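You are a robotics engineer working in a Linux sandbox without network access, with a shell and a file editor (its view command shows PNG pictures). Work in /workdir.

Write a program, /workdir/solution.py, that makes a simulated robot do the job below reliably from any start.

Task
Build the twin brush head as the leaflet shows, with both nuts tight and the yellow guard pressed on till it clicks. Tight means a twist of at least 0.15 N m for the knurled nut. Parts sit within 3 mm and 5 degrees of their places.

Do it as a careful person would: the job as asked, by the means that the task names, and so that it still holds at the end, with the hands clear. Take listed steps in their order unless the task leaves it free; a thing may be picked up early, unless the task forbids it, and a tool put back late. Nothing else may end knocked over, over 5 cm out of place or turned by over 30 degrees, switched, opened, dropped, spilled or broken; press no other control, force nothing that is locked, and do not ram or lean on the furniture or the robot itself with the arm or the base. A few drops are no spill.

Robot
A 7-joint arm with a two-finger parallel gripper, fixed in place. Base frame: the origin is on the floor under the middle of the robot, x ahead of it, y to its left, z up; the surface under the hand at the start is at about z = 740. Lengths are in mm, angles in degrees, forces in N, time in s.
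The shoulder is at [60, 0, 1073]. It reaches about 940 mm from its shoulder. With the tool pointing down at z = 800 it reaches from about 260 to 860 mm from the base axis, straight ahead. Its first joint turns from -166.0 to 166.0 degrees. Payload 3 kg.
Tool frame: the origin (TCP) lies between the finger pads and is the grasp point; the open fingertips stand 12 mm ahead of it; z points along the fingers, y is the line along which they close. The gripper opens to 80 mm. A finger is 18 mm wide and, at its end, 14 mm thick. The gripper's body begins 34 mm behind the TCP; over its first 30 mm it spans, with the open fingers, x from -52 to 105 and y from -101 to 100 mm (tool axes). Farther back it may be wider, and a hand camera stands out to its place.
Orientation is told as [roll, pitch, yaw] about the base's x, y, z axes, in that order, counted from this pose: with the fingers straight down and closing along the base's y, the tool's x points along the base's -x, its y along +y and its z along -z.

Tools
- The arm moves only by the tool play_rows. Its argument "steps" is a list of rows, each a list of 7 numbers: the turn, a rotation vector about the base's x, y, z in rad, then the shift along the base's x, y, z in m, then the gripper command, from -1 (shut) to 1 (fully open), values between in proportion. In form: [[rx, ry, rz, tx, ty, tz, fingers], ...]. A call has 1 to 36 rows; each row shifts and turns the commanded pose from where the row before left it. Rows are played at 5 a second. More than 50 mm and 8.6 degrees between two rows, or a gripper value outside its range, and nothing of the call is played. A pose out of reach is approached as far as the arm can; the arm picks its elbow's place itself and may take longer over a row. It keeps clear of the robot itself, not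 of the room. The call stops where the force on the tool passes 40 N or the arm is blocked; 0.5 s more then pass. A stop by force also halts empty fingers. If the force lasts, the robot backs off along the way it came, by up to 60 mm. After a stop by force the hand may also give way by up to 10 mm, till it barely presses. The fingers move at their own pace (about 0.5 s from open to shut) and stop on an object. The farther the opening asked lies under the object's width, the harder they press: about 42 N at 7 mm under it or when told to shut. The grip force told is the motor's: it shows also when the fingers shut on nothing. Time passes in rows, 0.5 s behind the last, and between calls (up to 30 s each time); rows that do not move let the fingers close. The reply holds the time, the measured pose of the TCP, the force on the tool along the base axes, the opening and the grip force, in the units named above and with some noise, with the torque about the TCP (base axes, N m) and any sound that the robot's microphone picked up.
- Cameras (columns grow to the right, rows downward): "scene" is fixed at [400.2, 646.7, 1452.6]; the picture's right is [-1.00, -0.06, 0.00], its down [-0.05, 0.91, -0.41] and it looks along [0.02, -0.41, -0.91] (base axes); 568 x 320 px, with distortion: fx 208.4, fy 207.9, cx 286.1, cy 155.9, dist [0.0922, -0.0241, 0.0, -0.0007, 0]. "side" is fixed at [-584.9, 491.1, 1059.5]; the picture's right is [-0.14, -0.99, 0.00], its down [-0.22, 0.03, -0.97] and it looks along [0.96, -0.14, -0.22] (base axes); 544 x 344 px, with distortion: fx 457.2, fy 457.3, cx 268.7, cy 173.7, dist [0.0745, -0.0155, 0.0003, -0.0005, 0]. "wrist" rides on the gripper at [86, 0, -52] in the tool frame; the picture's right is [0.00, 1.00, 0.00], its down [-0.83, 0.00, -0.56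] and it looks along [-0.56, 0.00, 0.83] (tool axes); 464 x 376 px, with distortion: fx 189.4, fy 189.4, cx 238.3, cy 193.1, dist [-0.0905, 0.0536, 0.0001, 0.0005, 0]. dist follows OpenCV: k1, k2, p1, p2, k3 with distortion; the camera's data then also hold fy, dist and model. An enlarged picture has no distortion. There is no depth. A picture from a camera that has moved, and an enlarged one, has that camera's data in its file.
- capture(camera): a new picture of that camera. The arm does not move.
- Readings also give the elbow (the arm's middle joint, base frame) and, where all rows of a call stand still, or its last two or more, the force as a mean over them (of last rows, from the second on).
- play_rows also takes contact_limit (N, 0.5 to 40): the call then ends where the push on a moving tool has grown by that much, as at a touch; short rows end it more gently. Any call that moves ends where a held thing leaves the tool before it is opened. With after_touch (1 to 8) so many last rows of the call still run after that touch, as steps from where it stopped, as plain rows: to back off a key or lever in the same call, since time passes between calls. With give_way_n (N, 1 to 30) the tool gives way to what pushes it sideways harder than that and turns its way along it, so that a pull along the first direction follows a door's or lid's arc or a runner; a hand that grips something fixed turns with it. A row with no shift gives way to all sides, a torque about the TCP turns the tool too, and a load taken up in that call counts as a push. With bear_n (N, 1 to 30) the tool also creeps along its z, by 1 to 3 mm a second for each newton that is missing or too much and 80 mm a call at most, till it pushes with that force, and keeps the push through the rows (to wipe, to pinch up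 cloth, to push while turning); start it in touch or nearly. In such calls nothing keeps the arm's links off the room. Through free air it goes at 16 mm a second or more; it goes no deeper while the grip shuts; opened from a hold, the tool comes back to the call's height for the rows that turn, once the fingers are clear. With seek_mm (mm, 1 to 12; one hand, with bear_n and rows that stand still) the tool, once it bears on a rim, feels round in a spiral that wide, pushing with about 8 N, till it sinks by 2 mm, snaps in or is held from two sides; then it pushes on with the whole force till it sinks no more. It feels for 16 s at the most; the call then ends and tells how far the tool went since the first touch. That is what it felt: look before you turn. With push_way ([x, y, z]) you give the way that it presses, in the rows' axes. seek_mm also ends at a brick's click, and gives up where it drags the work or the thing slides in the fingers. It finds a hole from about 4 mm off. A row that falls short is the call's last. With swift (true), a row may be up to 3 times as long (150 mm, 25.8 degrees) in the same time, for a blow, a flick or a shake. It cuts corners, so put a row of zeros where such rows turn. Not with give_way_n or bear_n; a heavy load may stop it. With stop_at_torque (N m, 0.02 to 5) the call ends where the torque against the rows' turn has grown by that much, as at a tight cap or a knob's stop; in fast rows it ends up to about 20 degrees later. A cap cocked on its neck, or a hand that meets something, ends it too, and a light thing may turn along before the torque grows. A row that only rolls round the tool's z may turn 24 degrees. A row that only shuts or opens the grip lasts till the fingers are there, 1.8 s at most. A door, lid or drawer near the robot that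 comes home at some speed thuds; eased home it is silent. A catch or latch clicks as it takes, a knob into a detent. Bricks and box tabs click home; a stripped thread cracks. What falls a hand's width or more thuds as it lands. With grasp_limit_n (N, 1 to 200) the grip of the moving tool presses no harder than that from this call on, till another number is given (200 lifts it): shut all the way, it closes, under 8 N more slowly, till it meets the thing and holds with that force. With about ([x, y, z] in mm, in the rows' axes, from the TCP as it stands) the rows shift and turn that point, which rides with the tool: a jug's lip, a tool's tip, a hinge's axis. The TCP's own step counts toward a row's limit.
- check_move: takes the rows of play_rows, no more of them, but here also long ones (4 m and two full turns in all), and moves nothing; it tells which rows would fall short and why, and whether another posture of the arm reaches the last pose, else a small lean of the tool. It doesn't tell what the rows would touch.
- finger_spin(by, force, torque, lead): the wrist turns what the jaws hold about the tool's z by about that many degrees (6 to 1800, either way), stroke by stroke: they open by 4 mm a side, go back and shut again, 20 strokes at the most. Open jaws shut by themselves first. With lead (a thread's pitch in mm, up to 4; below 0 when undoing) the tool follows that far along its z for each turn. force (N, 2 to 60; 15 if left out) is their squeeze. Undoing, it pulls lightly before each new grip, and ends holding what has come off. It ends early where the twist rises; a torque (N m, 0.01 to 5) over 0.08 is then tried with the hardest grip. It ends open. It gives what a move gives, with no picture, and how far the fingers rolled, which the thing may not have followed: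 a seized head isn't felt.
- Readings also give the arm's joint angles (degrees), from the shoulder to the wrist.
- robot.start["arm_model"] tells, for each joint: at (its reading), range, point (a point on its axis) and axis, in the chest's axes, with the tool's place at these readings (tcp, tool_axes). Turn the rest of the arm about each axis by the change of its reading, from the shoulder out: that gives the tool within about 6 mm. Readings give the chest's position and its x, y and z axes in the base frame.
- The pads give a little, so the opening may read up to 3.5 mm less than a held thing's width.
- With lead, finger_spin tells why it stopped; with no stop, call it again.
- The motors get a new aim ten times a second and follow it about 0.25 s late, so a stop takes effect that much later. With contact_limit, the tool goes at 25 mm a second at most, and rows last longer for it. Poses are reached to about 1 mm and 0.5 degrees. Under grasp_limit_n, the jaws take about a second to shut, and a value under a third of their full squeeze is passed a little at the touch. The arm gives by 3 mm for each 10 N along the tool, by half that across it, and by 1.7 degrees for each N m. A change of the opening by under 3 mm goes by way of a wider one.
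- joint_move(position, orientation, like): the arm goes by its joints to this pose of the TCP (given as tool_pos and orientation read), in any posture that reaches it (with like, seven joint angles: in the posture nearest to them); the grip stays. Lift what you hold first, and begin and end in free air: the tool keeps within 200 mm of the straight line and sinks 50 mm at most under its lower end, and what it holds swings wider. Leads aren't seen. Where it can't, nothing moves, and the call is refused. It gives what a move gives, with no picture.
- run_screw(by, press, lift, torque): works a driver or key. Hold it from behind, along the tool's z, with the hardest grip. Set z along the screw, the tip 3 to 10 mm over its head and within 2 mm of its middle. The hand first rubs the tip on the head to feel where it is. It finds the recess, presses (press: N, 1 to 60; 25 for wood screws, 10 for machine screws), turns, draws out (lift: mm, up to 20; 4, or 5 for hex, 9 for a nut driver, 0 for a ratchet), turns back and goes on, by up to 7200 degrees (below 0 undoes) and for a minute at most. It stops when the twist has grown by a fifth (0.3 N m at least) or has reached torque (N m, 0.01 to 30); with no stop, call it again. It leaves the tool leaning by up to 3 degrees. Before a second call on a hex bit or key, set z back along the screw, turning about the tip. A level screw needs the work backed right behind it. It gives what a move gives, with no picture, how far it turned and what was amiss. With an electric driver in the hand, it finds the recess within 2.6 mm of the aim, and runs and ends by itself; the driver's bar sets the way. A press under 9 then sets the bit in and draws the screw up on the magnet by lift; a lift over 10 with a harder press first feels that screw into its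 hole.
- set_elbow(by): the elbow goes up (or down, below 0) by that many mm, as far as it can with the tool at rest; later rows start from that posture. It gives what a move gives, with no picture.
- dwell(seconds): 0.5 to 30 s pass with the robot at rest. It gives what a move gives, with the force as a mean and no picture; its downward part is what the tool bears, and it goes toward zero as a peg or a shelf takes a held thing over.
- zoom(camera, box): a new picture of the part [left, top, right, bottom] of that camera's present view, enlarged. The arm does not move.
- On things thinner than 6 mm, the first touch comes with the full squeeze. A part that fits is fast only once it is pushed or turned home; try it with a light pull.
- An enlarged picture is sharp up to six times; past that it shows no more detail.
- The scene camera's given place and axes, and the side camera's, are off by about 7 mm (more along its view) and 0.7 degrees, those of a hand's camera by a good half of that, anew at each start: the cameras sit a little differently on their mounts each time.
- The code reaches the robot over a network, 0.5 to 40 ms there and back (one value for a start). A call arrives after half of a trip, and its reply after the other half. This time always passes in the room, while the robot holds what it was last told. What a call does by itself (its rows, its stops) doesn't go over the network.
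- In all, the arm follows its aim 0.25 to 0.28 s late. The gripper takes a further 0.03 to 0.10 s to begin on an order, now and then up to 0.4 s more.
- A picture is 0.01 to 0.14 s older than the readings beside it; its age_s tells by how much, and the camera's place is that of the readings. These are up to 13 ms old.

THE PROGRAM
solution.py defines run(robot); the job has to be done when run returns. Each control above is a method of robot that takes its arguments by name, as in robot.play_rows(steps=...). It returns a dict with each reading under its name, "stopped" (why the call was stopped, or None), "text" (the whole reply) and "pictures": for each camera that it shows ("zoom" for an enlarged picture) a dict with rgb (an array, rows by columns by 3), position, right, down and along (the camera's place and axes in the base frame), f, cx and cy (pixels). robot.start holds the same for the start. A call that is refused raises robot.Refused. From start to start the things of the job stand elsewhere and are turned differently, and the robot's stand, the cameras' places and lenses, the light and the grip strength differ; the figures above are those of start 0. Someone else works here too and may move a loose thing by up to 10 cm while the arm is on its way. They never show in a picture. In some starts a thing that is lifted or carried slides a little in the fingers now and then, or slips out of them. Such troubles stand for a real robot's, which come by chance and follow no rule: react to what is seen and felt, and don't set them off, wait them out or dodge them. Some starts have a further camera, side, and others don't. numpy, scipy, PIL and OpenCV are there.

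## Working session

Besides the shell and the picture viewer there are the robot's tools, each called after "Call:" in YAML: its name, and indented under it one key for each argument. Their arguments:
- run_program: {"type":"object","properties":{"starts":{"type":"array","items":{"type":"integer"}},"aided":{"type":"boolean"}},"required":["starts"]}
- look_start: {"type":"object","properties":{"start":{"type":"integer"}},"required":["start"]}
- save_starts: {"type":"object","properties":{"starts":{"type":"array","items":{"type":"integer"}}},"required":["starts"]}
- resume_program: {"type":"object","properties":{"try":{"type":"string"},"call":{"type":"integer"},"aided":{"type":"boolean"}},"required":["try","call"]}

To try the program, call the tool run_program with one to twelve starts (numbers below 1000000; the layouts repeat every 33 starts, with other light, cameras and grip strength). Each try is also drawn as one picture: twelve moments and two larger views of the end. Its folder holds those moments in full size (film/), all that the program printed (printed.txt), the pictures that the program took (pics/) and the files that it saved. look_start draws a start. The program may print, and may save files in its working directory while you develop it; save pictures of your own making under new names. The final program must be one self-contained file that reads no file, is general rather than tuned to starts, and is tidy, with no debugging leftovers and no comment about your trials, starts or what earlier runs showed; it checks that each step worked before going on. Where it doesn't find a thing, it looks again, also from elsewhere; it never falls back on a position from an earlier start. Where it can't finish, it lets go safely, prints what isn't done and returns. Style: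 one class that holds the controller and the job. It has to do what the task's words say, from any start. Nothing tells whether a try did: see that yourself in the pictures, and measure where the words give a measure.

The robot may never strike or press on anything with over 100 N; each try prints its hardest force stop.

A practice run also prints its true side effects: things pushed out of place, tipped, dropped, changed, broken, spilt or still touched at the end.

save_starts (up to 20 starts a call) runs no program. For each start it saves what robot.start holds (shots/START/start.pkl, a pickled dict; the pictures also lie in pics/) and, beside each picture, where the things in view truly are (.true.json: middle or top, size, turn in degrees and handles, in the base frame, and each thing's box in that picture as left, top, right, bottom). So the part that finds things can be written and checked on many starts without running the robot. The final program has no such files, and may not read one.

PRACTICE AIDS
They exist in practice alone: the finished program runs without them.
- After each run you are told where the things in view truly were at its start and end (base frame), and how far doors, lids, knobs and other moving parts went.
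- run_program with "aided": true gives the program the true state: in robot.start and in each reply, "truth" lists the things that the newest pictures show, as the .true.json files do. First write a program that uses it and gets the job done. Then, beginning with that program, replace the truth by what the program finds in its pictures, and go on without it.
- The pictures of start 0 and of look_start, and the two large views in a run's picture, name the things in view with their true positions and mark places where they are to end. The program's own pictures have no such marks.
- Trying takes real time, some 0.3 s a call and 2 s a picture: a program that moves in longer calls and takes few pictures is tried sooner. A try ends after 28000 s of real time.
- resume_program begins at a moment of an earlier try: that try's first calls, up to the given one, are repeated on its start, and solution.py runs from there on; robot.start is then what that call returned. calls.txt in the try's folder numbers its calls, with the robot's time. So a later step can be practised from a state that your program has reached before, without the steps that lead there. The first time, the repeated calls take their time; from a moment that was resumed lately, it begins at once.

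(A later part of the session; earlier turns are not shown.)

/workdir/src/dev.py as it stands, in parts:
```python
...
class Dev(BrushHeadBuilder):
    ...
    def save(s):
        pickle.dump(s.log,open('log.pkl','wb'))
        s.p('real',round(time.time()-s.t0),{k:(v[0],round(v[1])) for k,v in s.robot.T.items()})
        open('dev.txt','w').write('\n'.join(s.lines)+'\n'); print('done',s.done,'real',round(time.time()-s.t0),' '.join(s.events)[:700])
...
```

View /workdir/tmp/ends.png

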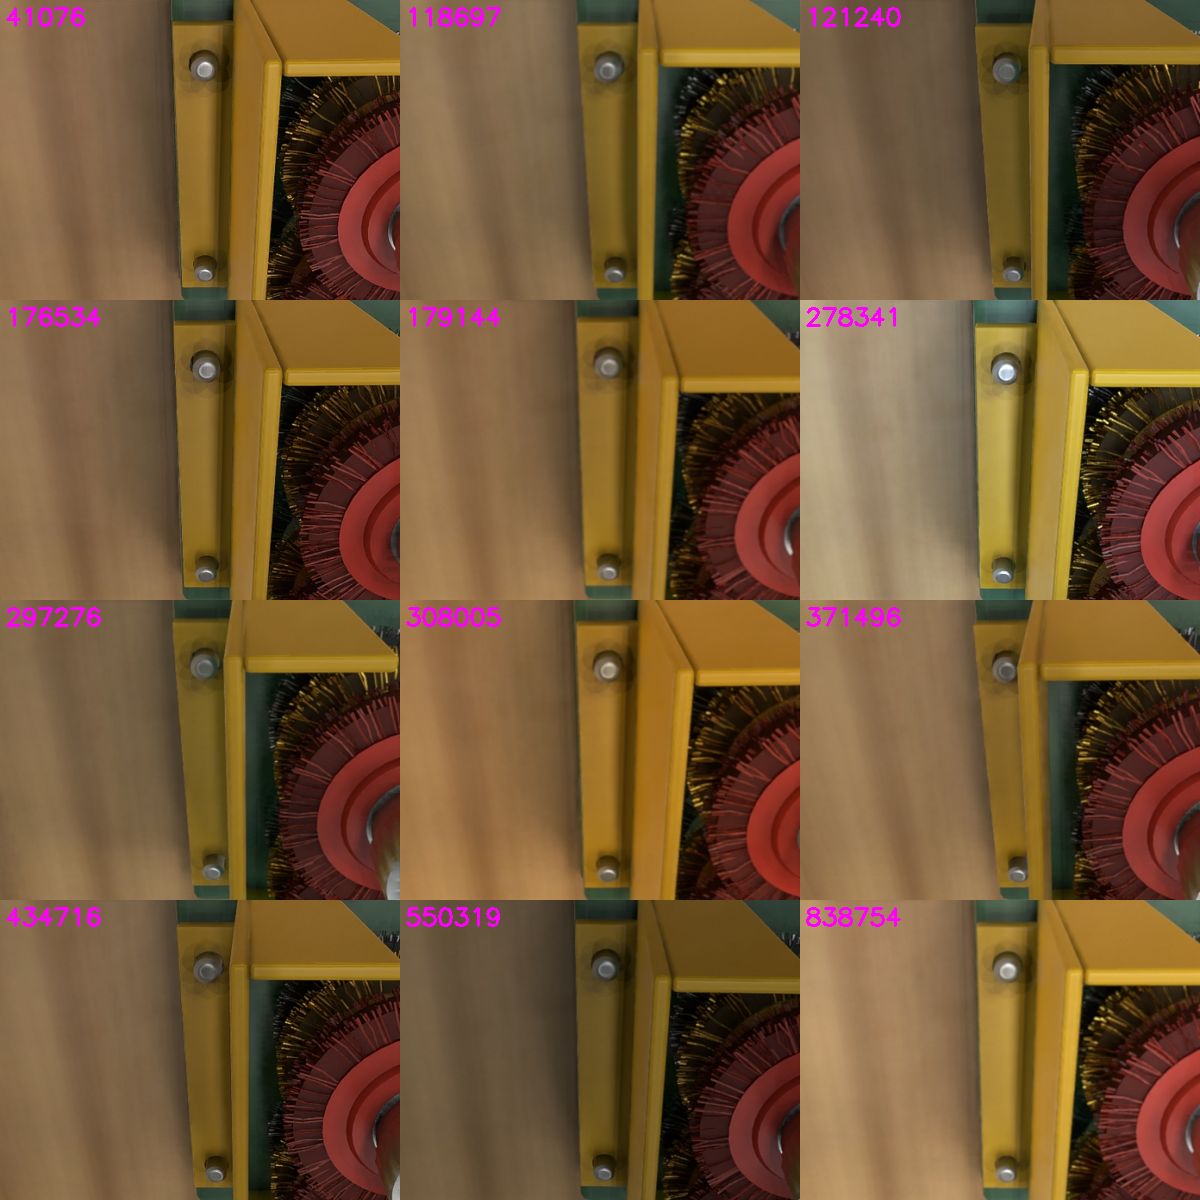

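Call:
run_program:
  starts: [818139,808688,629023,738773,983508,413553,520204,339385,934013,90817,929907,988146]

```text
start 818139: the program ran to its end; ended at 1324 s after 628 calls; force stops 0; side effects: none; picture: runs/047_start818139/film.png
truly, at the start (base frame, mm): steel wire wheel middle [179.0, 551.0, 747.0], turned 159.0 degrees; spacer collar middle [363.0, 283.0, 747.0], turned -7.0 degrees; steel wire wheel middle [73.0, 477.0, 747.0], turned 102.0 degrees; spacer collar middle [317.0, 318.0, 747.0], turned 132.0 degrees; brass wire wheel middle [212.0, 404.0, 747.0], turned 125.0 degrees; spacer collar middle [744.0, 432.0, 747.0], turned 140.0 degrees; brass wire wheel middle [86.0, 631.0, 747.0], turned -58.0 degrees; spacer collar middle [373.0, 331.0, 747.0], turned 57.0 degrees; red nylon wheel middle [99.0, 349.0, 747.0], turned -118.0 degrees; spacer collar middle [424.0, 309.0, 747.0], turned 116.0 degrees; red nylon wheel middle [341.0, 658.0, 747.0], turned -163.0 degrees; spacer collar middle [478.0, 623.0, 747.0], turned -125.0 degrees; guide roller middle [427.0, 599.0, 760.0], turned -119.0 degrees; guide roller middle [553.0, 599.0, 760.0], turned 71.0 degrees; knurled nut middle [633.0, 658.0, 750.0], turned 168.0 degrees; knurled nut middle [438.0, 359.0, 750.0], turned -44.0 degrees
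truly, at the end (base frame, mm): steel wire wheel middle [360.0, 504.0, 790.0], turned 179.0 degrees; spacer collar middle [360.0, 504.0, 860.0], turned 60.0 degrees; steel wire wheel middle [409.0, 504.0, 804.0], turned 179.0 degrees; spacer collar middle [409.0, 504.0, 818.0], turned -120.0 degrees; brass wire wheel middle [360.0, 504.0, 818.0], turned 120.0 degrees; spacer collar middle [409.0, 503.0, 846.0], turned -120.0 degrees; brass wire wheel middle [409.0, 504.0, 832.0], turned 0.0 degrees; spacer collar middle [360.0, 504.0, 804.0], turned 119.0 degrees; red nylon wheel middle [409.0, 504.0, 860.0], turned -61.0 degrees; spacer collar middle [360.0, 504.0, 832.0], turned -120.0 degrees; red nylon wheel middle [360.0, 505.0, 846.0], turned -121.0 degrees; spacer collar middle [409.0, 504.0, 790.0], turned 179.0 degrees; guide roller middle [367.0, 452.0, 800.0], turned 77.0 degrees; guide roller middle [401.0, 452.0, 800.0], turned 77.0 degrees; knurled nut middle [409.0, 504.0, 878.0], turned 85.0 degrees; knurled nut middle [360.0, 504.0, 878.0], turned 55.0 degrees

start 808688: the program ran to its end; ended at 1551 s after 738 calls; force stops 0; side effects: none; picture: runs/047_start808688/film.png
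truly, at the start (base frame, mm): steel wire wheel middle [641.0, 578.0, 747.0], turned 51.0 degrees; spacer collar middle [494.0, -140.0, 747.0], turned 31.0 degrees; steel wire wheel middle [434.0, 82.0, 747.0], turned 106.0 degrees; spacer collar middle [437.0, 370.0, 747.0], turned -34.0 degrees; brass wire wheel middle [476.0, 601.0, 747.0], turned 103.0 degrees; spacer collar middle [676.0, 73.0, 747.0], turned -4.0 degrees; brass wire wheel middle [443.0, 452.0, 747.0], turned 120.0 degrees; spacer collar middle [541.0, -31.0, 747.0], turned -89.0 degrees; red nylon wheel middle [664.0, 429.0, 747.0], turned -140.0 degrees; spacer collar middle [445.0, 163.0, 747.0], turned 155.0 degrees; red nylon wheel middle [556.0, 432.0, 747.0], turned 51.0 degrees; spacer collar middle [399.0, 266.0, 747.0], turned 51.0 degrees; guide roller middle [748.0, 175.0, 760.0], turned 32.0 degrees; guide roller middle [570.0, 59.0, 760.0], turned -137.0 degrees; knurled nut middle [508.0, 19.0, 750.0], turned -159.0 degrees; knurled nut middle [385.0, 13.0, 750.0], turned 35.0 degrees
truly, at the end (base frame, mm): steel wire wheel middle [605.0, 241.0, 804.0], turned 90.0 degrees; spacer collar middle [605.0, 290.0, 860.0], turned 30.0 degrees; steel wire wheel middle [605.0, 290.0, 790.0], turned 150.0 degrees; spacer collar middle [605.0, 289.0, 804.0], turned -29.0 degrees; brass wire wheel middle [605.0, 240.0, 832.0], turned 90.0 degrees; spacer collar middle [605.0, 289.0, 832.0], turned 90.0 degrees; brass wire wheel middle [605.0, 289.0, 818.0], turned 91.0 degrees; spacer collar middle [605.0, 240.0, 846.0], turned -87.0 degrees; red nylon wheel middle [605.0, 240.0, 860.0], turned -90.0 degrees; spacer collar middle [605.0, 241.0, 790.0], turned 149.0 degrees; red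 nylon wheel middle [605.0, 289.0, 846.0], turned 90.0 degrees; spacer collar middle [605.0, 240.0, 818.0], turned 30.0 degrees; guide roller middle [553.0, 282.0, 800.0], turned -7.0 degrees; guide roller middle [553.0, 248.0, 800.0], turned -174.0 degrees; knurled nut middle [605.0, 289.0, 878.0], turned 170.0 degrees; knurled nut middle [605.0, 240.0, 878.0], turned 82.0 degrees

start 629023: the program ran to its end; ended at 1069 s after 503 calls; force stops 0; side effects: none; picture: runs/047_start629023/film.png
truly, at the start (base frame, mm): steel wire wheel middle [637.0, 110.0, 747.0], turned 156.0 degrees; spacer collar middle [326.0, -516.0, 747.0], turned 110.0 degrees; steel wire wheel middle [524.0, 101.0, 747.0], turned -68.0 degrees; spacer collar middle [402.0, -273.0, 747.0], turned 149.0 degrees; brass wire wheel middle [354.0, 67.0, 747.0], turned 6.0 degrees; spacer collar middle [457.0, -73.0, 747.0], turned -88.0 degrees; brass wire wheel middle [452.0, 202.0, 747.0], turned -76.0 degrees; spacer collar middle [314.0, -13.0, 747.0], turned -5.0 degrees; red nylon wheel middle [467.0, 6.0, 747.0], turned -180.0 degrees; spacer collar middle [648.0, -438.0, 747.0], turned -159.0 degrees; red nylon wheel middle [610.0, -23.0, 747.0], turned -26.0 degrees; spacer collar middle [620.0, -174.0, 747.0], turned -147.0 degrees; guide roller middle [601.0, -251.0, 760.0], turned 63.0 degrees; guide roller middle [585.0, -561.0, 760.0], turned 117.0 degrees; knurled nut middle [327.0, -453.0, 750.0], turned 150.0 degrees; knurled nut middle [480.0, -504.0, 750.0], turned 161.0 degrees
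truly, at the end (base frame, mm): steel wire wheel middle [505.0, -209.0, 804.0], turned -150.0 degrees; spacer collar middle [505.0, -210.0, 846.0], turned -90.0 degrees; steel wire wheel middle [505.0, -160.0, 790.0], turned -30.0 degrees; spacer collar middle [505.0, -209.0, 818.0], turned -91.0 degrees; brass wire wheel middle [505.0, -160.0, 818.0], turned 30.0 degrees; spacer collar middle [505.0, -160.0, 804.0], turned 91.0 degrees; brass wire wheel middle [505.0, -209.0, 832.0], turned -30.0 degrees; spacer collar middle [505.0, -160.0, 860.0], turned 30.0 degrees; red nylon wheel middle [505.0, -210.0, 860.0], turned -149.0 degrees; spacer collar middle [505.0, -160.0, 832.0], turned -90.0 degrees; red nylon wheel middle [505.0, -160.0, 846.0], turned 30.0 degrees; spacer collar middle [505.0, -209.0, 790.0], turned 150.0 degrees; guide roller middle [453.0, -168.0, 800.0], turned -85.0 degrees; guide roller middle [453.0, -202.0, 800.0], turned -170.0 degrees; knurled nut middle [505.0, -209.0, 878.0], turned -115.0 degrees; knurled nut middle [505.0, -160.0, 878.0], turned -94.0 degrees

start 738773: the program ran to its end; ended at 1113 s after 551 calls; force stops 0; side effects: none; picture: runs/047_start738773/film.png
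truly, at the start (base frame, mm): steel wire wheel middle [74.0, 516.0, 747.0], turned -40.0 degrees; spacer collar middle [641.0, 416.0, 747.0], turned 10.0 degrees; steel wire wheel middle [447.0, 594.0, 747.0], turned -72.0 degrees; spacer collar middle [208.0, 418.0, 747.0], turned -87.0 degrees; brass wire wheel middle [182.0, 495.0, 747.0], turned -163.0 degrees; spacer collar middle [580.0, 220.0, 747.0], turned 139.0 degrees; brass wire wheel middle [233.0, 737.0, 747.0], turned 11.0 degrees; spacer collar middle [533.0, 113.0, 747.0], turned 22.0 degrees; red nylon wheel middle [102.0, 743.0, 747.0], turned 124.0 degrees; spacer collar middle [345.0, 274.0, 747.0], turned -20.0 degrees; red nylon wheel middle [190.0, 635.0, 747.0], turned -160.0 degrees; spacer collar middle [299.0, 353.0, 747.0], turned 106.0 degrees; guide roller middle [575.0, 479.0, 760.0], turned -126.0 degrees; guide roller middle [359.0, 190.0, 760.0], turned -92.0 degrees; knurled nut middle [697.0, 393.0, 750.0], turned -179.0 degrees; knurled nut middle [501.0, 161.0, 750.0], turned 27.0 degrees
truly, at the end (base frame, mm): steel wire wheel middle [364.0, 492.0, 804.0], turned -45.0 degrees; spacer collar middle [330.0, 526.0, 832.0], turned 75.0 degrees; steel wire wheel middle [329.0, 526.0, 790.0], turned -105.0 degrees; spacer collar middle [329.0, 526.0, 804.0], turned -45.0 degrees; brass wire wheel middle [329.0, 526.0, 818.0], turned 75.0 degrees; spacer collar middle [364.0, 491.0, 846.0], turned -105.0 degrees; brass wire wheel middle [364.0, 491.0, 832.0], turned 15.0 degrees; spacer collar middle [329.0, 526.0, 860.0], turned 75.0 degrees; red nylon wheel middle [363.0, 491.0, 860.0], turned 135.0 degrees; spacer collar middle [364.0, 492.0, 818.0], turned 76.0 degrees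; red nylon wheel middle [329.0, 527.0, 846.0], turned -165.0 degrees; spacer collar middle [364.0, 491.0, 790.0], turned -164.0 degrees; guide roller middle [298.0, 484.0, 800.0], turned -95.0 degrees; guide roller middle [322.0, 460.0, 800.0], turned -124.0 degrees; knurled nut middle [329.0, 526.0, 878.0], turned -122.0 degrees; knurled nut middle [364.0, 492.0, 878.0], turned 97.0 degrees

start 983508: the program ran to its end; ended at 910 s after 438 calls; force stops 0; side effects: none; picture: runs/047_start983508/film.png
truly, at the start (base frame, mm): steel wire wheel middle [211.0, 409.0, 747.0], turned -145.0 degrees; spacer collar middle [323.0, 447.0, 747.0], turned -13.0 degrees; steel wire wheel middle [68.0, 439.0, 747.0], turned 115.0 degrees; spacer collar middle [365.0, 137.0, 747.0], turned -147.0 degrees; brass wire wheel middle [143.0, 548.0, 747.0], turned 39.0 degrees; spacer collar middle [609.0, 313.0, 747.0], turned 31.0 degrees; brass wire wheel middle [354.0, 633.0, 747.0], turned 33.0 degrees; spacer collar middle [637.0, 69.0, 747.0], turned -106.0 degrees; red nylon wheel middle [259.0, 589.0, 747.0], turned 48.0 degrees; spacer collar middle [351.0, 279.0, 747.0], turned 95.0 degrees; red nylon wheel middle [255.0, 300.0, 747.0], turned 56.0 degrees; spacer collar middle [506.0, 222.0, 747.0], turned 1.0 degrees; guide roller middle [789.0, 280.0, 760.0], turned 35.0 degrees; guide roller middle [492.0, 47.0, 760.0], turned -158.0 degrees; knurled nut middle [766.0, 230.0, 750.0], turned 151.0 degrees; knurled nut middle [370.0, 200.0, 750.0], turned 136.0 degrees
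truly, at the end (base frame, mm): steel wire wheel middle [400.0, 385.0, 790.0], turned -105.0 degrees; spacer collar middle [400.0, 385.0, 804.0], turned 135.0 degrees; steel wire wheel middle [435.0, 350.0, 804.0], turned 135.0 degrees; spacer collar middle [435.0, 350.0, 846.0], turned -105.0 degrees; brass wire wheel middle [435.0, 350.0, 832.0], turned 75.0 degrees; spacer collar middle [400.0, 384.0, 832.0], turned -165.0 degrees; brass wire wheel middle [400.0, 384.0, 818.0], turned 75.0 degrees; spacer collar middle [400.0, 385.0, 860.0], turned -105.0 degrees; red nylon wheel middle [435.0, 350.0, 860.0], turned 76.0 degrees; spacer collar middle [434.0, 350.0, 790.0], turned 135.0 degrees; red nylon wheel middle [400.0, 385.0, 846.0], turned 135.0 degrees; spacer collar middle [435.0, 350.0, 818.0], turned 135.0 degrees; guide roller middle [392.0, 319.0, 800.0], turned 32.0 degrees; guide roller middle [368.0, 343.0, 800.0], turned -165.0 degrees; knurled nut middle [435.0, 350.0, 878.0], turned -128.0 degrees; knurled nut middle [400.0, 385.0, 878.0], turned -168.0 degrees

start 413553: the program ran to its end; ended at 1578 s after 751 calls; force stops 0; side effects: none; picture: runs/047_start413553/film.png
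truly, at the start (base frame, mm): steel wire wheel middle [604.0, -164.0, 747.0], turned -111.0 degrees; spacer collar middle [482.0, -374.0, 747.0], turned -77.0 degrees; steel wire wheel middle [809.0, -92.0, 747.0], turned 105.0 degrees; spacer collar middle [701.0, -496.0, 747.0], turned 133.0 degrees; brass wire wheel middle [816.0, -296.0, 747.0], turned -58.0 degrees; spacer collar middle [511.0, -418.0, 747.0], turned 142.0 degrees; brass wire wheel middle [661.0, -97.0, 747.0], turned -148.0 degrees; spacer collar middle [777.0, -177.0, 747.0], turned -153.0 degrees; red nylon wheel middle [525.0, -271.0, 747.0], turned -44.0 degrees; spacer collar middle [730.0, -407.0, 747.0], turned -86.0 degrees; red nylon wheel middle [879.0, -229.0, 747.0], turned 154.0 degrees; spacer collar middle [498.0, -208.0, 747.0], turned -96.0 degrees; guide roller middle [411.0, -412.0, 760.0], turned 86.0 degrees; guide roller middle [461.0, -436.0, 760.0], turned 72.0 degrees; knurled nut middle [551.0, -511.0, 750.0], turned -146.0 degrees; knurled nut middle [478.0, -644.0, 750.0], turned -117.0 degrees
truly, at the end (base frame, mm): steel wire wheel middle [668.0, -330.0, 790.0], turned -135.0 degrees; spacer collar middle [633.0, -364.0, 818.0], turned 108.0 degrees; steel wire wheel middle [633.0, -364.0, 804.0], turned 105.0 degrees; spacer collar middle [668.0, -330.0, 860.0], turned -75.0 degrees; brass wire wheel middle [633.0, -364.0, 832.0], turned 165.0 degrees; spacer collar middle [668.0, -330.0, 804.0], turned 165.0 degrees; brass wire wheel middle [668.0, -329.0, 818.0], turned -135.0 degrees; spacer collar middle [633.0, -364.0, 846.0], turned -135.0 degrees; red nylon wheel middle [667.0, -330.0, 846.0], turned -15.0 degrees; spacer collar middle [633.0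, -364.0, 790.0], turned 165.0 degrees; red nylon wheel middle [633.0, -364.0, 860.0], turned -15.0 degrees; spacer collar middle [668.0, -329.0, 832.0], turned -75.0 degrees; guide roller middle [602.0, -322.0, 800.0], turned 46.0 degrees; guide roller middle [626.0, -298.0, 800.0], turned 34.0 degrees; knurled nut middle [633.0, -364.0, 878.0], turned -145.0 degrees; knurled nut middle [668.0, -329.0, 878.0], turned -39.0 degrees

start 520204: the program ran to its end; ended at 980 s after 476 calls; force stops 0; side effects: none; picture: runs/047_start520204/film.png
truly, at the start (base frame, mm): steel wire wheel middle [398.0, 584.0, 747.0], turned -58.0 degrees; spacer collar middle [253.0, 242.0, 747.0], turned -37.0 degrees; steel wire wheel middle [89.0, 496.0, 747.0], turned 164.0 degrees; spacer collar middle [772.0, 304.0, 747.0], turned -15.0 degrees; brass wire wheel middle [66.0, 617.0, 747.0], turned 68.0 degrees; spacer collar middle [577.0, 310.0, 747.0], turned 112.0 degrees; brass wire wheel middle [261.0, 709.0, 747.0], turned 44.0 degrees; spacer collar middle [548.0, 222.0, 747.0], turned 64.0 degrees; red nylon wheel middle [201.0, 371.0, 747.0], turned 162.0 degrees; spacer collar middle [444.0, 235.0, 747.0], turned -33.0 degrees; red nylon wheel middle [206.0, 538.0, 747.0], turned -123.0 degrees; spacer collar middle [607.0, 255.0, 747.0], turned 32.0 degrees; guide roller middle [459.0, 108.0, 760.0], turned 158.0 degrees; guide roller middle [657.0, 216.0, 760.0], turned -179.0 degrees; knurled nut middle [545.0, 442.0, 750.0], turned -61.0 degrees; knurled nut middle [322.0, 244.0, 750.0], turned 14.0 degrees
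truly, at the end (base frame, mm): steel wire wheel middle [329.0, 456.0, 790.0], turned -45.0 degrees; spacer collar middle [364.0, 421.0, 790.0], turned -42.0 degrees; steel wire wheel middle [364.0, 421.0, 804.0], turned -165.0 degrees; spacer collar middle [329.0, 456.0, 860.0], turned 75.0 degrees; brass wire wheel middle [364.0, 421.0, 832.0], turned 75.0 degrees; spacer collar middle [364.0, 421.0, 818.0], turned 135.0 degrees; brass wire wheel middle [329.0, 456.0, 818.0], turned 75.0 degrees; spacer collar middle [329.0, 456.0, 832.0], turned 134.0 degrees; red nylon wheel middle [329.0, 456.0, 846.0], turned -105.0 degrees; spacer collar middle [330.0, 456.0, 804.0], turned -44.0 degrees; red nylon wheel middle [364.0, 421.0, 860.0], turned 17.0 degrees; spacer collar middle [364.0, 421.0, 846.0], turned -164.0 degrees; guide roller middle [298.0, 414.0, 800.0], turned 143.0 degrees; guide roller middle [322.0, 389.0, 800.0], turned -115.0 degrees; knurled nut middle [364.0, 421.0, 878.0], turned 70.0 degrees; knurled nut middle [329.0, 456.0, 878.0], turned 97.0 degrees

start 339385: the program ran to its end; ended at 1055 s after 470 calls; force stops 0; side effects: none; picture: runs/047_start339385/film.png
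truly, at the start (base frame, mm): steel wire wheel middle [298.0, 528.0, 747.0], turned -124.0 degrees; spacer collar middle [578.0, 355.0, 747.0], turned 69.0 degrees; steel wire wheel middle [192.0, 595.0, 747.0], turned 107.0 degrees; spacer collar middle [407.0, 406.0, 747.0], turned 168.0 degrees; brass wire wheel middle [244.0, 691.0, 747.0], turned 36.0 degrees; spacer collar middle [625.0, 496.0, 747.0], turned -103.0 degrees; brass wire wheel middle [117.0, 784.0, 747.0], turned -65.0 degrees; spacer collar middle [341.0, 689.0, 747.0], turned -60.0 degrees; red nylon wheel middle [97.0, 669.0, 747.0], turned 69.0 degrees; spacer collar middle [216.0, 477.0, 747.0], turned -113.0 degrees; red nylon wheel middle [546.0, 620.0, 747.0], turned -62.0 degrees; spacer collar middle [428.0, 263.0, 747.0], turned 31.0 degrees; guide roller middle [524.0, 203.0, 760.0], turned 77.0 degrees; guide roller middle [499.0, 285.0, 760.0], turned 102.0 degrees; knurled nut middle [547.0, 307.0, 750.0], turned 114.0 degrees; knurled nut middle [597.0, 260.0, 750.0], turned 151.0 degrees
truly, at the end (base frame, mm): steel wire wheel middle [400.0, 597.0, 790.0], turned 15.0 degrees; spacer collar middle [400.0, 597.0, 832.0], turned 135.0 degrees; steel wire wheel middle [435.0, 562.0, 804.0], turned 135.0 degrees; spacer collar middle [400.0, 597.0, 804.0], turned -107.0 degrees; brass wire wheel middle [400.0, 597.0, 818.0], turned 74.0 degrees; spacer collar middle [400.0, 597.0, 860.0], turned 135.0 degrees; brass wire wheel middle [435.0, 562.0, 832.0], turned -46.0 degrees; spacer collar middle [435.0, 562.0, 790.0], turned 134.0 degrees; red nylon wheel middle [435.0, 562.0, 860.0], turned 75.0 degrees; spacer collar middle [435.0, 562.0, 818.0], turned -105.0 degrees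; red nylon wheel middle [400.0, 597.0, 846.0], turned -165.0 degrees; spacer collar middle [434.0, 562.0, 846.0], turned 135.0 degrees; guide roller middle [392.0, 531.0, 800.0], turned 54.0 degrees; guide roller middle [368.0, 555.0, 800.0], turned 85.0 degrees; knurled nut middle [400.0, 597.0, 878.0], turned -163.0 degrees; knurled nut middle [435.0, 562.0, 878.0], turned -120.0 degrees

start 934013: the program ran to its end; ended at 74 s after 38 calls; force stops 0; side effects: none; picture: runs/047_start934013/film.png
truly, at the start (base frame, mm): steel wire wheel middle [195.0, 791.0, 747.0], turned 79.0 degrees; spacer collar middle [276.0, 325.0, 747.0], turned -119.0 degrees; steel wire wheel middle [255.0, 416.0, 747.0], turned 158.0 degrees; spacer collar middle [481.0, 99.0, 747.0], turned 170.0 degrees; brass wire wheel middle [21.0, 734.0, 747.0], turned -32.0 degrees; spacer collar middle [300.0, 258.0, 747.0], turned -19.0 degrees; brass wire wheel middle [41.0, 628.0, 747.0], turned 175.0 degrees; spacer collar middle [455.0, 184.0, 747.0], turned 64.0 degrees; red nylon wheel middle [157.0, 592.0, 747.0], turned 134.0 degrees; spacer collar middle [154.0, 466.0, 747.0], turned 142.0 degrees; red nylon wheel middle [351.0, 677.0, 747.0], turned 48.0 degrees; spacer collar middle [668.0, 375.0, 747.0], turned 149.0 degrees; guide roller middle [553.0, 333.0, 760.0], turned -69.0 degrees; guide roller middle [184.0, 375.0, 760.0], turned -160.0 degrees; knurled nut middle [591.0, 439.0, 750.0], turned 155.0 degrees; knurled nut middle [372.0, 317.0, 750.0], turned -89.0 degrees
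truly, at the end (base frame, mm): steel wire wheel middle [195.0, 791.0, 747.0], turned 79.0 degrees; spacer collar middle [276.0, 325.0, 747.0], turned -119.0 degrees; steel wire wheel middle [255.0, 416.0, 747.0], turned 158.0 degrees; spacer collar middle [481.0, 99.0, 747.0], turned 170.0 degrees; brass wire wheel middle [21.0, 734.0, 747.0], turned -32.0 degrees; spacer collar middle [300.0, 258.0, 747.0], turned -19.0 degrees; brass wire wheel middle [41.0, 628.0, 747.0], turned 175.0 degrees; spacer collar middle [455.0, 184.0, 747.0], turned 64.0 degrees; red nylon wheel middle [157.0, 592.0, 747.0], turned 134.0 degrees; spacer collar middle [154.0, 466.0, 747.0], turned 142.0 degrees; red nylon wheel middle [351.0, 677.0, 747.0], turned 48.0 degrees; spacer collar middle [668.0, 375.0, 747.0], turned 149.0 degrees; guide roller middle [553.0, 333.0, 760.0], turned -69.0 degrees; guide roller middle [184.0, 375.0, 760.0], turned -160.0 degrees; knurled nut middle [591.0, 439.0, 750.0], turned 155.0 degrees; knurled nut middle [372.0, 317.0, 750.0], turned -89.0 degrees
Stopped: the housing could not be measured. Not done: the steel wheel of layer 1 on the left, the collar of layer 1 on the right, the collar of layer 2 on the left, the steel wheel of layer 2 on the right, the brass wheel of layer 3 on the left, the collar of layer 3 on the right, the collar of layer 4 on the left, the brass wheel of layer 4 on the right, the red wheel of layer 5 on the left, the collar of layer 5 on the right, the collar of layer 6 on the left, the red wheel of layer 6 on the right, the left nut, the right nut, the left roller, the right roller, the guard.

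start 90817: the program ran to its end; ended at 1029 s after 482 calls; force stops 0; side effects: none; picture: runs/047_start90817/film.png
truly, at the start (base frame, mm): steel wire wheel middle [285.0, 608.0, 747.0], turned -125.0 degrees; spacer collar middle [433.0, 270.0, 747.0], turned 170.0 degrees; steel wire wheel middle [133.0, 617.0, 747.0], turned -97.0 degrees; spacer collar middle [559.0, 524.0, 747.0], turned -17.0 degrees; brass wire wheel middle [221.0, 459.0, 747.0], turned 122.0 degrees; spacer collar middle [460.0, 152.0, 747.0], turned 120.0 degrees; brass wire wheel middle [278.0, 777.0, 747.0], turned -168.0 degrees; spacer collar middle [525.0, 329.0, 747.0], turned -76.0 degrees; red nylon wheel middle [110.0, 487.0, 747.0], turned 132.0 degrees; spacer collar middle [544.0, 66.0, 747.0], turned -33.0 degrees; red nylon wheel middle [227.0, 676.0, 747.0], turned 72.0 degrees; spacer collar middle [805.0, 437.0, 747.0], turned -112.0 degrees; guide roller middle [562.0, 236.0, 760.0], turned 111.0 degrees; guide roller middle [535.0, 272.0, 760.0], turned 55.0 degrees; knurled nut middle [505.0, 112.0, 750.0], turned -73.0 degrees; knurled nut middle [337.0, 314.0, 750.0], turned 19.0 degrees
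truly, at the end (base frame, mm): steel wire wheel middle [400.0, 456.0, 790.0], turned -105.0 degrees; spacer collar middle [434.0, 421.0, 818.0], turned -106.0 degrees; steel wire wheel middle [434.0, 421.0, 804.0], turned -104.0 degrees; spacer collar middle [400.0, 456.0, 804.0], turned 14.0 degrees; brass wire wheel middle [400.0, 455.0, 818.0], turned 135.0 degrees; spacer collar middle [399.0, 455.0, 832.0], turned 135.0 degrees; brass wire wheel middle [435.0, 421.0, 832.0], turned -105.0 degrees; spacer collar middle [434.0, 421.0, 790.0], turned 16.0 degrees; red nylon wheel middle [434.0, 421.0, 860.0], turned 135.0 degrees; spacer collar middle [435.0, 421.0, 846.0], turned 15.0 degrees; red nylon wheel middle [400.0, 456.0, 846.0], turned 75.0 degrees; spacer collar middle [400.0, 455.0, 860.0], turned 135.0 degrees; guide roller middle [392.0, 389.0, 800.0], turned 86.0 degrees; guide roller middle [368.0, 413.0, 800.0], turned -6.0 degrees; knurled nut middle [434.0, 421.0, 878.0], turned 2.0 degrees; knurled nut middle [400.0, 456.0, 878.0], turned 71.0 degrees

start 929907: the program ran to its end; ended at 1160 s after 569 calls; force stops 0; side effects: none; picture: runs/047_start929907/film.png
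truly, at the start (base frame, mm): steel wire wheel middle [23.0, 580.0, 747.0], turned -136.0 degrees; spacer collar middle [429.0, 182.0, 747.0], turned -4.0 degrees; steel wire wheel middle [224.0, 395.0, 747.0], turned 24.0 degrees; spacer collar middle [348.0, 198.0, 747.0], turned -101.0 degrees; brass wire wheel middle [115.0, 681.0, 747.0], turned -138.0 degrees; spacer collar middle [438.0, 250.0, 747.0], turned -146.0 degrees; brass wire wheel middle [185.0, 632.0, 747.0], turned -20.0 degrees; spacer collar middle [343.0, 293.0, 747.0], turned -55.0 degrees; red nylon wheel middle [248.0, 730.0, 747.0], turned -158.0 degrees; spacer collar middle [345.0, 641.0, 747.0], turned -31.0 degrees; red nylon wheel middle [87.0, 519.0, 747.0], turned -81.0 degrees; spacer collar middle [488.0, 527.0, 747.0], turned -72.0 degrees; guide roller middle [539.0, 152.0, 760.0], turned -11.0 degrees; guide roller middle [295.0, 268.0, 760.0], turned -34.0 degrees; knurled nut middle [648.0, 341.0, 750.0], turned 88.0 degrees; knurled nut middle [215.0, 500.0, 750.0], turned 135.0 degrees
truly, at the end (base frame, mm): steel wire wheel middle [364.0, 492.0, 804.0], turned -165.0 degrees; spacer collar middle [329.0, 526.0, 860.0], turned 75.0 degrees; steel wire wheel middle [329.0, 526.0, 790.0], turned 75.0 degrees; spacer collar middle [364.0, 492.0, 846.0], turned -45.0 degrees; brass wire wheel middle [364.0, 492.0, 832.0], turned -105.0 degrees; spacer collar middle [329.0, 526.0, 832.0], turned -106.0 degrees; brass wire wheel middle [329.0, 526.0, 818.0], turned 15.0 degrees; spacer collar middle [364.0, 492.0, 818.0], turned -105.0 degrees; red nylon wheel middle [330.0, 527.0, 846.0], turned -165.0 degrees; spacer collar middle [329.0, 526.0, 804.0], turned 76.0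 degrees; red nylon wheel middle [364.0, 491.0, 860.0], turned -104.0 degrees; spacer collar middle [364.0, 492.0, 790.0], turned 15.0 degrees; guide roller middle [322.0, 460.0, 800.0], turned -14.0 degrees; guide roller middle [298.0, 484.0, 800.0], turned -78.0 degrees; knurled nut middle [364.0, 492.0, 878.0], turned 118.0 degrees; knurled nut middle [329.0, 526.0, 878.0], turned -105.0 degrees

start 988146: the program ran to its end; ended at 1447 s after 711 calls; force stops 0; side effects: none; picture: runs/047_start988146/film.png
truly, at the start (base frame, mm): steel wire wheel middle [41.0, 653.0, 747.0], turned -75.0 degrees; spacer collar middle [480.0, 323.0, 747.0], turned -157.0 degrees; steel wire wheel middle [199.0, 513.0, 747.0], turned 73.0 degrees; spacer collar middle [290.0, 381.0, 747.0], turned 160.0 degrees; brass wire wheel middle [287.0, 816.0, 747.0], turned -18.0 degrees; spacer collar middle [490.0, 619.0, 747.0], turned -177.0 degrees; brass wire wheel middle [425.0, 727.0, 747.0], turned 23.0 degrees; spacer collar middle [647.0, 512.0, 747.0], turned 68.0 degrees; red nylon wheel middle [231.0, 727.0, 747.0], turned -14.0 degrees; spacer collar middle [290.0, 461.0, 747.0], turned -156.0 degrees; red nylon wheel middle [248.0, 605.0, 747.0], turned 17.0 degrees; spacer collar middle [618.0, 411.0, 747.0], turned -101.0 degrees; guide roller middle [671.0, 328.0, 760.0], turned -127.0 degrees; guide roller middle [557.0, 523.0, 760.0], turned -76.0 degrees; knurled nut middle [506.0, 275.0, 750.0], turned -150.0 degrees; knurled nut middle [753.0, 406.0, 750.0], turned 71.0 degrees
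truly, at the end (base frame, mm): steel wire wheel middle [400.0, 527.0, 804.0], turned -45.0 degrees; spacer collar middle [365.0, 562.0, 832.0], turned -105.0 degrees; steel wire wheel middle [364.0, 562.0, 790.0], turned 75.0 degrees; spacer collar middle [399.0, 527.0, 818.0], turned -105.0 degrees; brass wire wheel middle [365.0, 562.0, 818.0], turned -165.0 degrees; spacer collar middle [365.0, 562.0, 804.0], turned 74.0 degrees; brass wire wheel middle [399.0, 527.0, 832.0], turned -103.0 degrees; spacer collar middle [399.0, 527.0, 846.0], turned 134.0 degrees; red nylon wheel middle [399.0, 527.0, 860.0], turned 15.0 degrees; spacer collar middle [399.0, 527.0, 790.0], turned -46.0 degrees; red nylon wheel middle [365.0, 562.0, 846.0], turned 135.0 degrees; spacer collar middle [365.0, 562.0, 860.0], turned -105.0 degrees; guide roller middle [357.0, 495.0, 800.0], turned -156.0 degrees; guide roller middle [333.0, 519.0, 800.0], turned 145.0 degrees; knurled nut middle [365.0, 562.0, 878.0], turned -92.0 degrees; knurled nut middle [399.0, 527.0, 878.0], turned 1.0 degrees
```

```bash
cd /workdir && cat src/c_cal.py src/b_edges.py; ls runs/047_start934013/pics; cat runs/047_start934013/calls.txt | head -40; cat tmp/lastpics.py; ls tmp/*.py
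```

```text
    def clear_of_spindles(self, view, points, pose):
        """Which points the camera sees past the spindles and their wheels, with the housing at a pose."""
        sight = view.place - points
        sight = (sight * ((self.bench_z + STUD_Z - points[:, 2]) / sight[:, 2])[:, None])[:, :2]
        clear = np.ones(len(points), bool)
        for xy in SPINDLES:
            offset = self.placed(pose, [*xy, 0])[:2] - points[:, :2]
            share = np.clip(np.sum(offset * sight, 1) / np.maximum(np.sum(sight ** 2, 1), 1e-6), 0, 1)
            clear &= np.linalg.norm(share[:, None] * sight - offset, axis=1) > (WHEEL.width / 2 if self.fitted else 8.5)
        return clear

    def washers_in(self, view):
        """The pixels at which a view shows the middles of the two washers, sought widely round their assumed places."""
        washers, around = (np.vstack([self.ring(radius, WASHER_Z, xy) for xy in SPINDLES]) for radius in (9, 14))
        probes = [(self.grey, washers, 1.0), (self.grey, around, -0.5), (self.green, around, 0.5)]
        pose, _ = self.match([view], probes, self.kit, 45, 1, self.kit[2] + np.arange(-6, 6.1, 1.5))
        return self.project(view, self.placed(pose, np.c_[SPINDLES, [WASHER_Z] * 2]))

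    def fit_housing(self, views):
        """Fits the housing's pose, the bench's height and the camera's mount to the washers and stud tops."""
        def adopt(x):
            self.kit, self.bench_z, self.mount_error = x[:3], x[3], x[4:]
            for view in views:
                self.correct(view, self.mount_error)

        def rough_misfit(x):
            adopt(x)
            middles = self.placed(self.kit, np.c_[SPINDLES, [WASHER_Z] * 2])
            gaps = [(self.project(view, middles) - pixels) / view.focal * ((middles - view.place) @ view.axes[:, 2:])
                    for view, pixels in zip(views, sighted)]
            return np.r_[np.ravel(gaps), (x[3] - BENCH_Z) * 0.5, x[4:7] * 0.08, x[7:] * 0.8]

        def misfit(x):
            adopt(x)
            return np.concatenate([gap(self.placed(self.kit, points))[good] for gap, points, good in found]
                                  + [[(x[3] - BENCH_Z) * 0.3], x[4:7] * 0.02, x[7:] * 0.2])

        spokes = np.vstack([self.ring(1, count=36)] * 2)
        washers = np.vstack([self.ring(WASHER_RADIUS, WASHER_Z, xy, 36) for xy in SPINDLES])
        studs = np.vstack([self.ring(STUD_TOP_RADIUS, STUD_Z, xy, 36) for xy in SPINDLES])
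        sighted = [self.washers_in(view) for view in views]
        x = least_squares(rough_misfit, np.r_[self.kit, self.bench_z, self.mount_error], loss="soft_l1").x
        for reach in (4, 2, 1.5, 1, 0.7):
            adopt(x)
            found, normals = [], spokes @ self.turn("z", self.kit[2]).T
            tangents = np.cross([0, 0, 1], normals)
            for view in views:
                points = self.placed(self.kit, washers)
                gap, strength = self.edges(view, view.rgb[..., 0] / 150, points, normals, tangents, reach)
                found.append((gap, washers, (strength > 0.05) & self.clear_of_spindles(view, points, self.kit)))
                if reach <= 2:
                    colours = np.dstack([2 * view.a, 2 * view.b, view.light])
                    gap, strength = self.edges(view, colours, self.placed(self.kit, studs), normals, tangents,
                                               reach, falling=False)
                    found.append((gap, studs, strength > 0.08))
            x = least_squares(misfit, x, loss="cauchy", f_scale=reach / 6, max_nfev=15).x
        return np.sum(np.abs(misfit(x)) < 0.25) / (len(views) * (len(washers) + len(studs)))

    def calibrate(self):
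        """Looks at the housing from all round, which tells its place and how the camera sits on the hand."""
        for nudge in (0, 20):
            middle = self.placed(self.kit, [0, 0, 0])
            corners = self.placed(self.kit, [[x, y, z] for x in (-42, 42) for y in (-18, 18) for z in (DECK_Z, STUD_Z + 8)])
            views = []
            for turned, pitch, back in ((-75, 0, 0), (-20, -22, 25), (15, 0, -50), (60, 28, -30),
                                        (105, 0, 10), (150, -22, 0), (185, 10, -10)):
                yaw = self.bearing(middle) + turned - nudge
                self.travel(middle - back * self.heading(yaw) + [0, 0, 195], yaw, pitch, rest=5)
                views.append(self.look(corners))
            if self.fit_housing(views) > 0.4:
                return
            self.bench_z, self.mount_error = BENCH_Z, np.zeros(6)
            self.find_housing()
        raise RuntimeError("the housing could not be measured")

    def fit_pins(self, views, pose):
        """Fits the housing's pose to the tops of its bare pins. Gives it, and the share of them that are seen there."""
        def misfit(x):
            return np.concatenate([gap(self.placed(x, rims)) * good for gap, good in found])

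        tops = PIN_TOPS[sum(place.kind == "roller" for place in self.fitted):]
        rims = np.vstack([self.ring(PIN_TOP_RADIUS, z, xy) for *xy, z in tops])
        for reach in (2.5, 1.5, 1, 0.7):
            found, points = [], self.placed(pose, rims)
            normals = self.unit(points - self.placed(pose, np.repeat(tops, 24, 0)))
            for view in views:
                gap, strength = self.edges(view, view.light, points, normals, np.cross([0, 0, 1], normals), reach)
                found.append((gap, (strength > 0.08) & self.clear_of_spindles(view, points, pose)))
            pose = least_squares(misfit, pose, loss="cauchy", f_scale=reach / 3, max_nfev=15).x
        close = [good & (np.abs(gap(self.placed(pose, rims))) < 0.4) for gap, good in found]
        return pose, np.mean(np.reshape(close, (len(views), len(tops), -1)).mean(2).sum(0) > 0.6)

    def track_housing(self):
        """Measures the housing anew, since it stands loose and a mishap may have shifted it."""
        for _ in range(2):
            views = self.look_round(self.placed(self.kit, [0, 0, 0]), 118, 160)
            rough, _ = self.housing_pose(views, self.kit, 100, self.kit[2] + np.arange(-30, 31, 3))
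            pose, seen = self.fit_pins(views, rough)
            moved = np.abs(pose - self.kit).max()
            if moved > 0.8 and (seen > 0.7 or moved > 15 and self.fit_pins(views, self.kit)[1] < 0.5):
                self.kit = pose
            if moved < 15:
                return

    def edges(self, view, image, points, normals, tangents, reach, falling=True):
        """Finds the edge in an image near each point of an outline, within reach to either side of it.

        Gives a function of the points' assumed places that tells their distances from those edges, in mm,
        and the edges' strengths. With 'falling', only a drop along the normal counts as an edge.
        """
        pixels = self.project(view, points)
        across = (self.project(view, points + 0.1 * tangents) - pixels) @ [[0, 1], [-1, 0]]
        across *= (np.sign(np.sum(across * (self.project(view, points + 0.1 * normals) - pixels), 1))
                   / np.linalg.norm(across, axis=1))[:, None]
        pixel_size = (points - view.place) @ view.axes[:, 2] / view.focal[0]
        span = max(reach / np.median(pixel_size), 1.5)
        blur = max(1.0, span / 12)
        steps = np.arange(-span - 3 * blur, span + 3 * blur, blur / 2)
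        lines = (pixels[:, None] + steps[:, None] * across[:, None]).astype(np.float32)
        profile = cv2.remap(np.asarray(image, np.float32), lines[..., 0], lines[..., 1], cv2.INTER_LINEAR,
                            borderMode=cv2.BORDER_CONSTANT, borderValue=(np.nan,) * 3)
        slope = 5 * gaussian_filter1d(profile, 2, axis=1, order=1, mode="nearest")
        slope = np.nan_to_num(-slope if falling else np.linalg.norm(np.atleast_3d(slope), axis=2))
        peak = np.argmax(slope * np.where(np.abs(steps) < span, 1 - 0.5 * (steps / span) ** 2, 0), 1)
        peak, rows = np.clip(peak, 2, len(steps) - 3), np.arange(len(points))
        peak += np.argmax([slope[rows, peak + k] for k in (-1, 0, 1)], 0) - 1
        before, top, after = (slope[rows, peak + k] for k in (-1, 0, 1))
        shift = steps[peak] + blur / 4 * (before - after) / np.minimum(before - 2 * top + after, -1e-9)
        strength = np.where((top >= before) & (top >= after), np.maximum(top, 0), 0)
        shift = np.where(strength > 0, shift, 0)
        return (lambda places: (np.sum((self.project(view, places) - pixels) * across, 1) - shift) * pixel_size), strength
000_scene.json
000_scene.png
000_side.json
000_side.png
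000_wrist.json
000_wrist.png
007_zoom.json
007_zoom.png
009_zoom.json
009_zoom.png
012_zoom.json
012_zoom.png
014_zoom.json
014_zoom.png
017_zoom.json
017_zoom.png
019_zoom.json
019_zoom.png
022_zoom.json
022_zoom.png
024_zoom.json
024_zoom.png
027_zoom.json
027_zoom.png
029_zoom.json
029_zoom.png
032_zoom.json
032_zoom.png
034_zoom.json
034_zoom.png
037_zoom.json
037_zoom.png
039_zoom.json
039_zoom.png
042_zoom.json
042_zoom.png
044_zoom.json
044_zoom.png
047_zoom.json
047_zoom.png
1 7.8 s play_rows
2 10.7 s play_rows
3 12.5 s joint_move
4 13.4 s play_rows
5 13.4 s zoom
6 17.5 s play_rows
7 17.5 s zoom
8 20.9 s play_rows
9 20.9 s zoom
10 23.9 s play_rows
11 23.9 s zoom
12 27.2 s play_rows
13 27.2 s zoom
14 30.6 s play_rows
15 30.6 s zoom
16 33.8 s play_rows
17 33.8 s zoom
18 37.0 s play_rows
19 37.0 s zoom
20 43.3 s play_rows
21 43.3 s zoom
22 47.7 s play_rows
23 47.7 s zoom
24 51.0 s play_rows
25 51.1 s zoom
26 54.0 s play_rows
27 54.0 s zoom
28 57.4 s play_rows
29 57.4 s zoom
30 60.8 s play_rows
31 60.8 s zoom
32 64.0 s play_rows
33 64.0 s zoom
34 67.1 s play_rows
35 67.2 s zoom
36 72.9 s play_rows
37 73.0 s zoom
38 74.0 s play_rows
import sys,glob,json,numpy as np,cv2
from PIL import Image
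ims=[]
for f in sorted(glob.glob(sys.argv[1]+'/pics/*_zoom.png'))[-int(sys.argv[2]):]:
    im=cv2.resize(np.array(Image.open(f).convert('RGB')),(320,260),interpolation=cv2.INTER_AREA)
    cv2.putText(im,f[-12:-9],(5,25),0,0.8,(255,0,255),2); ims.append(im); print(f[-12:-9],json.load(open(f[:-3]+'json'))['position'])
while len(ims)%4: ims.append(np.zeros_like(ims[0]))
Image.fromarray(np.vstack([np.hstack(ims[i:i+4]) for i in range(0,len(ims),4)])).save('tmp/last.png')
tmp/a1.py
tmp/a2.py
tmp/a3.py
tmp/a4.py
tmp/a5.py
tmp/a6.py
tmp/a7.py
tmp/askew.py
tmp/before_wrap.py
tmp/cal.py
tmp/cal21.py
tmp/calstress.py
tmp/chk.py
tmp/drops.py
tmp/e1.py
tmp/e2.py
tmp/e3.py
tmp/e4.py
tmp/e43.py
tmp/e_cal.py
tmp/ed1.py
tmp/ed2.py
tmp/ed3.py
tmp/ed4.py
tmp/ed5.py
tmp/ed6.py
tmp/edit_final.py
tmp/ends.py
tmp/ex.py
tmp/far.py
tmp/filmends.py
tmp/final_034.py
tmp/final_040.py
tmp/final_046.py
tmp/final_a.py
tmp/fits.py
tmp/fk.py
tmp/full.py
tmp/geo.py
tmp/grid.py
tmp/hlist.py
tmp/htest.py
tmp/htest2.py
tmp/hv.py
tmp/lastpics.py
tmp/lib0.py
tmp/lm.py
tmp/m1.py
tmp/m2.py
tmp/mont.py
tmp/nutdrop.py
tmp/off.py
tmp/pins.py
tmp/planroll.py
tmp/prof.py
tmp/rad.py
tmp/rakeplan.py
tmp/rakeviz.py
tmp/reachmap.py
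tmp/reg.py
tmp/rk.py
tmp/s1.py
tmp/s2.py
tmp/s3.py
tmp/s36.py
tmp/s43.py
tmp/se.py
tmp/seatrot.py
tmp/seatyaw.py
tmp/solution_025.py
tmp/stat.py
tmp/stretch.py
tmp/sub.py
tmp/sv.py
tmp/sv2.py
tmp/t1.py
tmp/t10.py
tmp/t11.py
tmp/t12.py
tmp/t2.py
tmp/t3.py
tmp/t5.py
tmp/t6.py
tmp/t7.py
tmp/t8.py
tmp/t9.py
tmp/topturn.py
tmp/tw.py
tmp/v45.py
tmp/where.py
tmp/wrap.py
tmp/x1.py
tmp/x10.py
tmp/x11.py
tmp/x2.py
tmp/x3.py
tmp/x4.py
tmp/x5.py
tmp/x6.py
tmp/x7.py
tmp/x8.py
tmp/x9.py
tmp/yaws.py
tmp/yaws2.py
```

```bash
cd /workdir && python3 - <<'E'
import glob,numpy as np,cv2
from PIL import Image
fs=sorted(glob.glob('runs/047_start934013/pics/*_zoom.png'))
ims=[]
for f in fs:
    im=cv2.resize(np.array(Image.open(f).convert('RGB')),(320,250),interpolation=cv2.INTER_AREA)
    cv2.putText(im,f.split('/')[-1][:3],(5,25),0,0.8,(255,0,255),2); ims.append(im)
while len(ims)%5: ims.append(np.zeros_like(ims[0]))
Image.fromarray(np.vstack([np.hstack(ims[i:i+5]) for i in range(0,len(ims),5)])).save('tmp/cal934.png')
E
```

```text
(no output)
```

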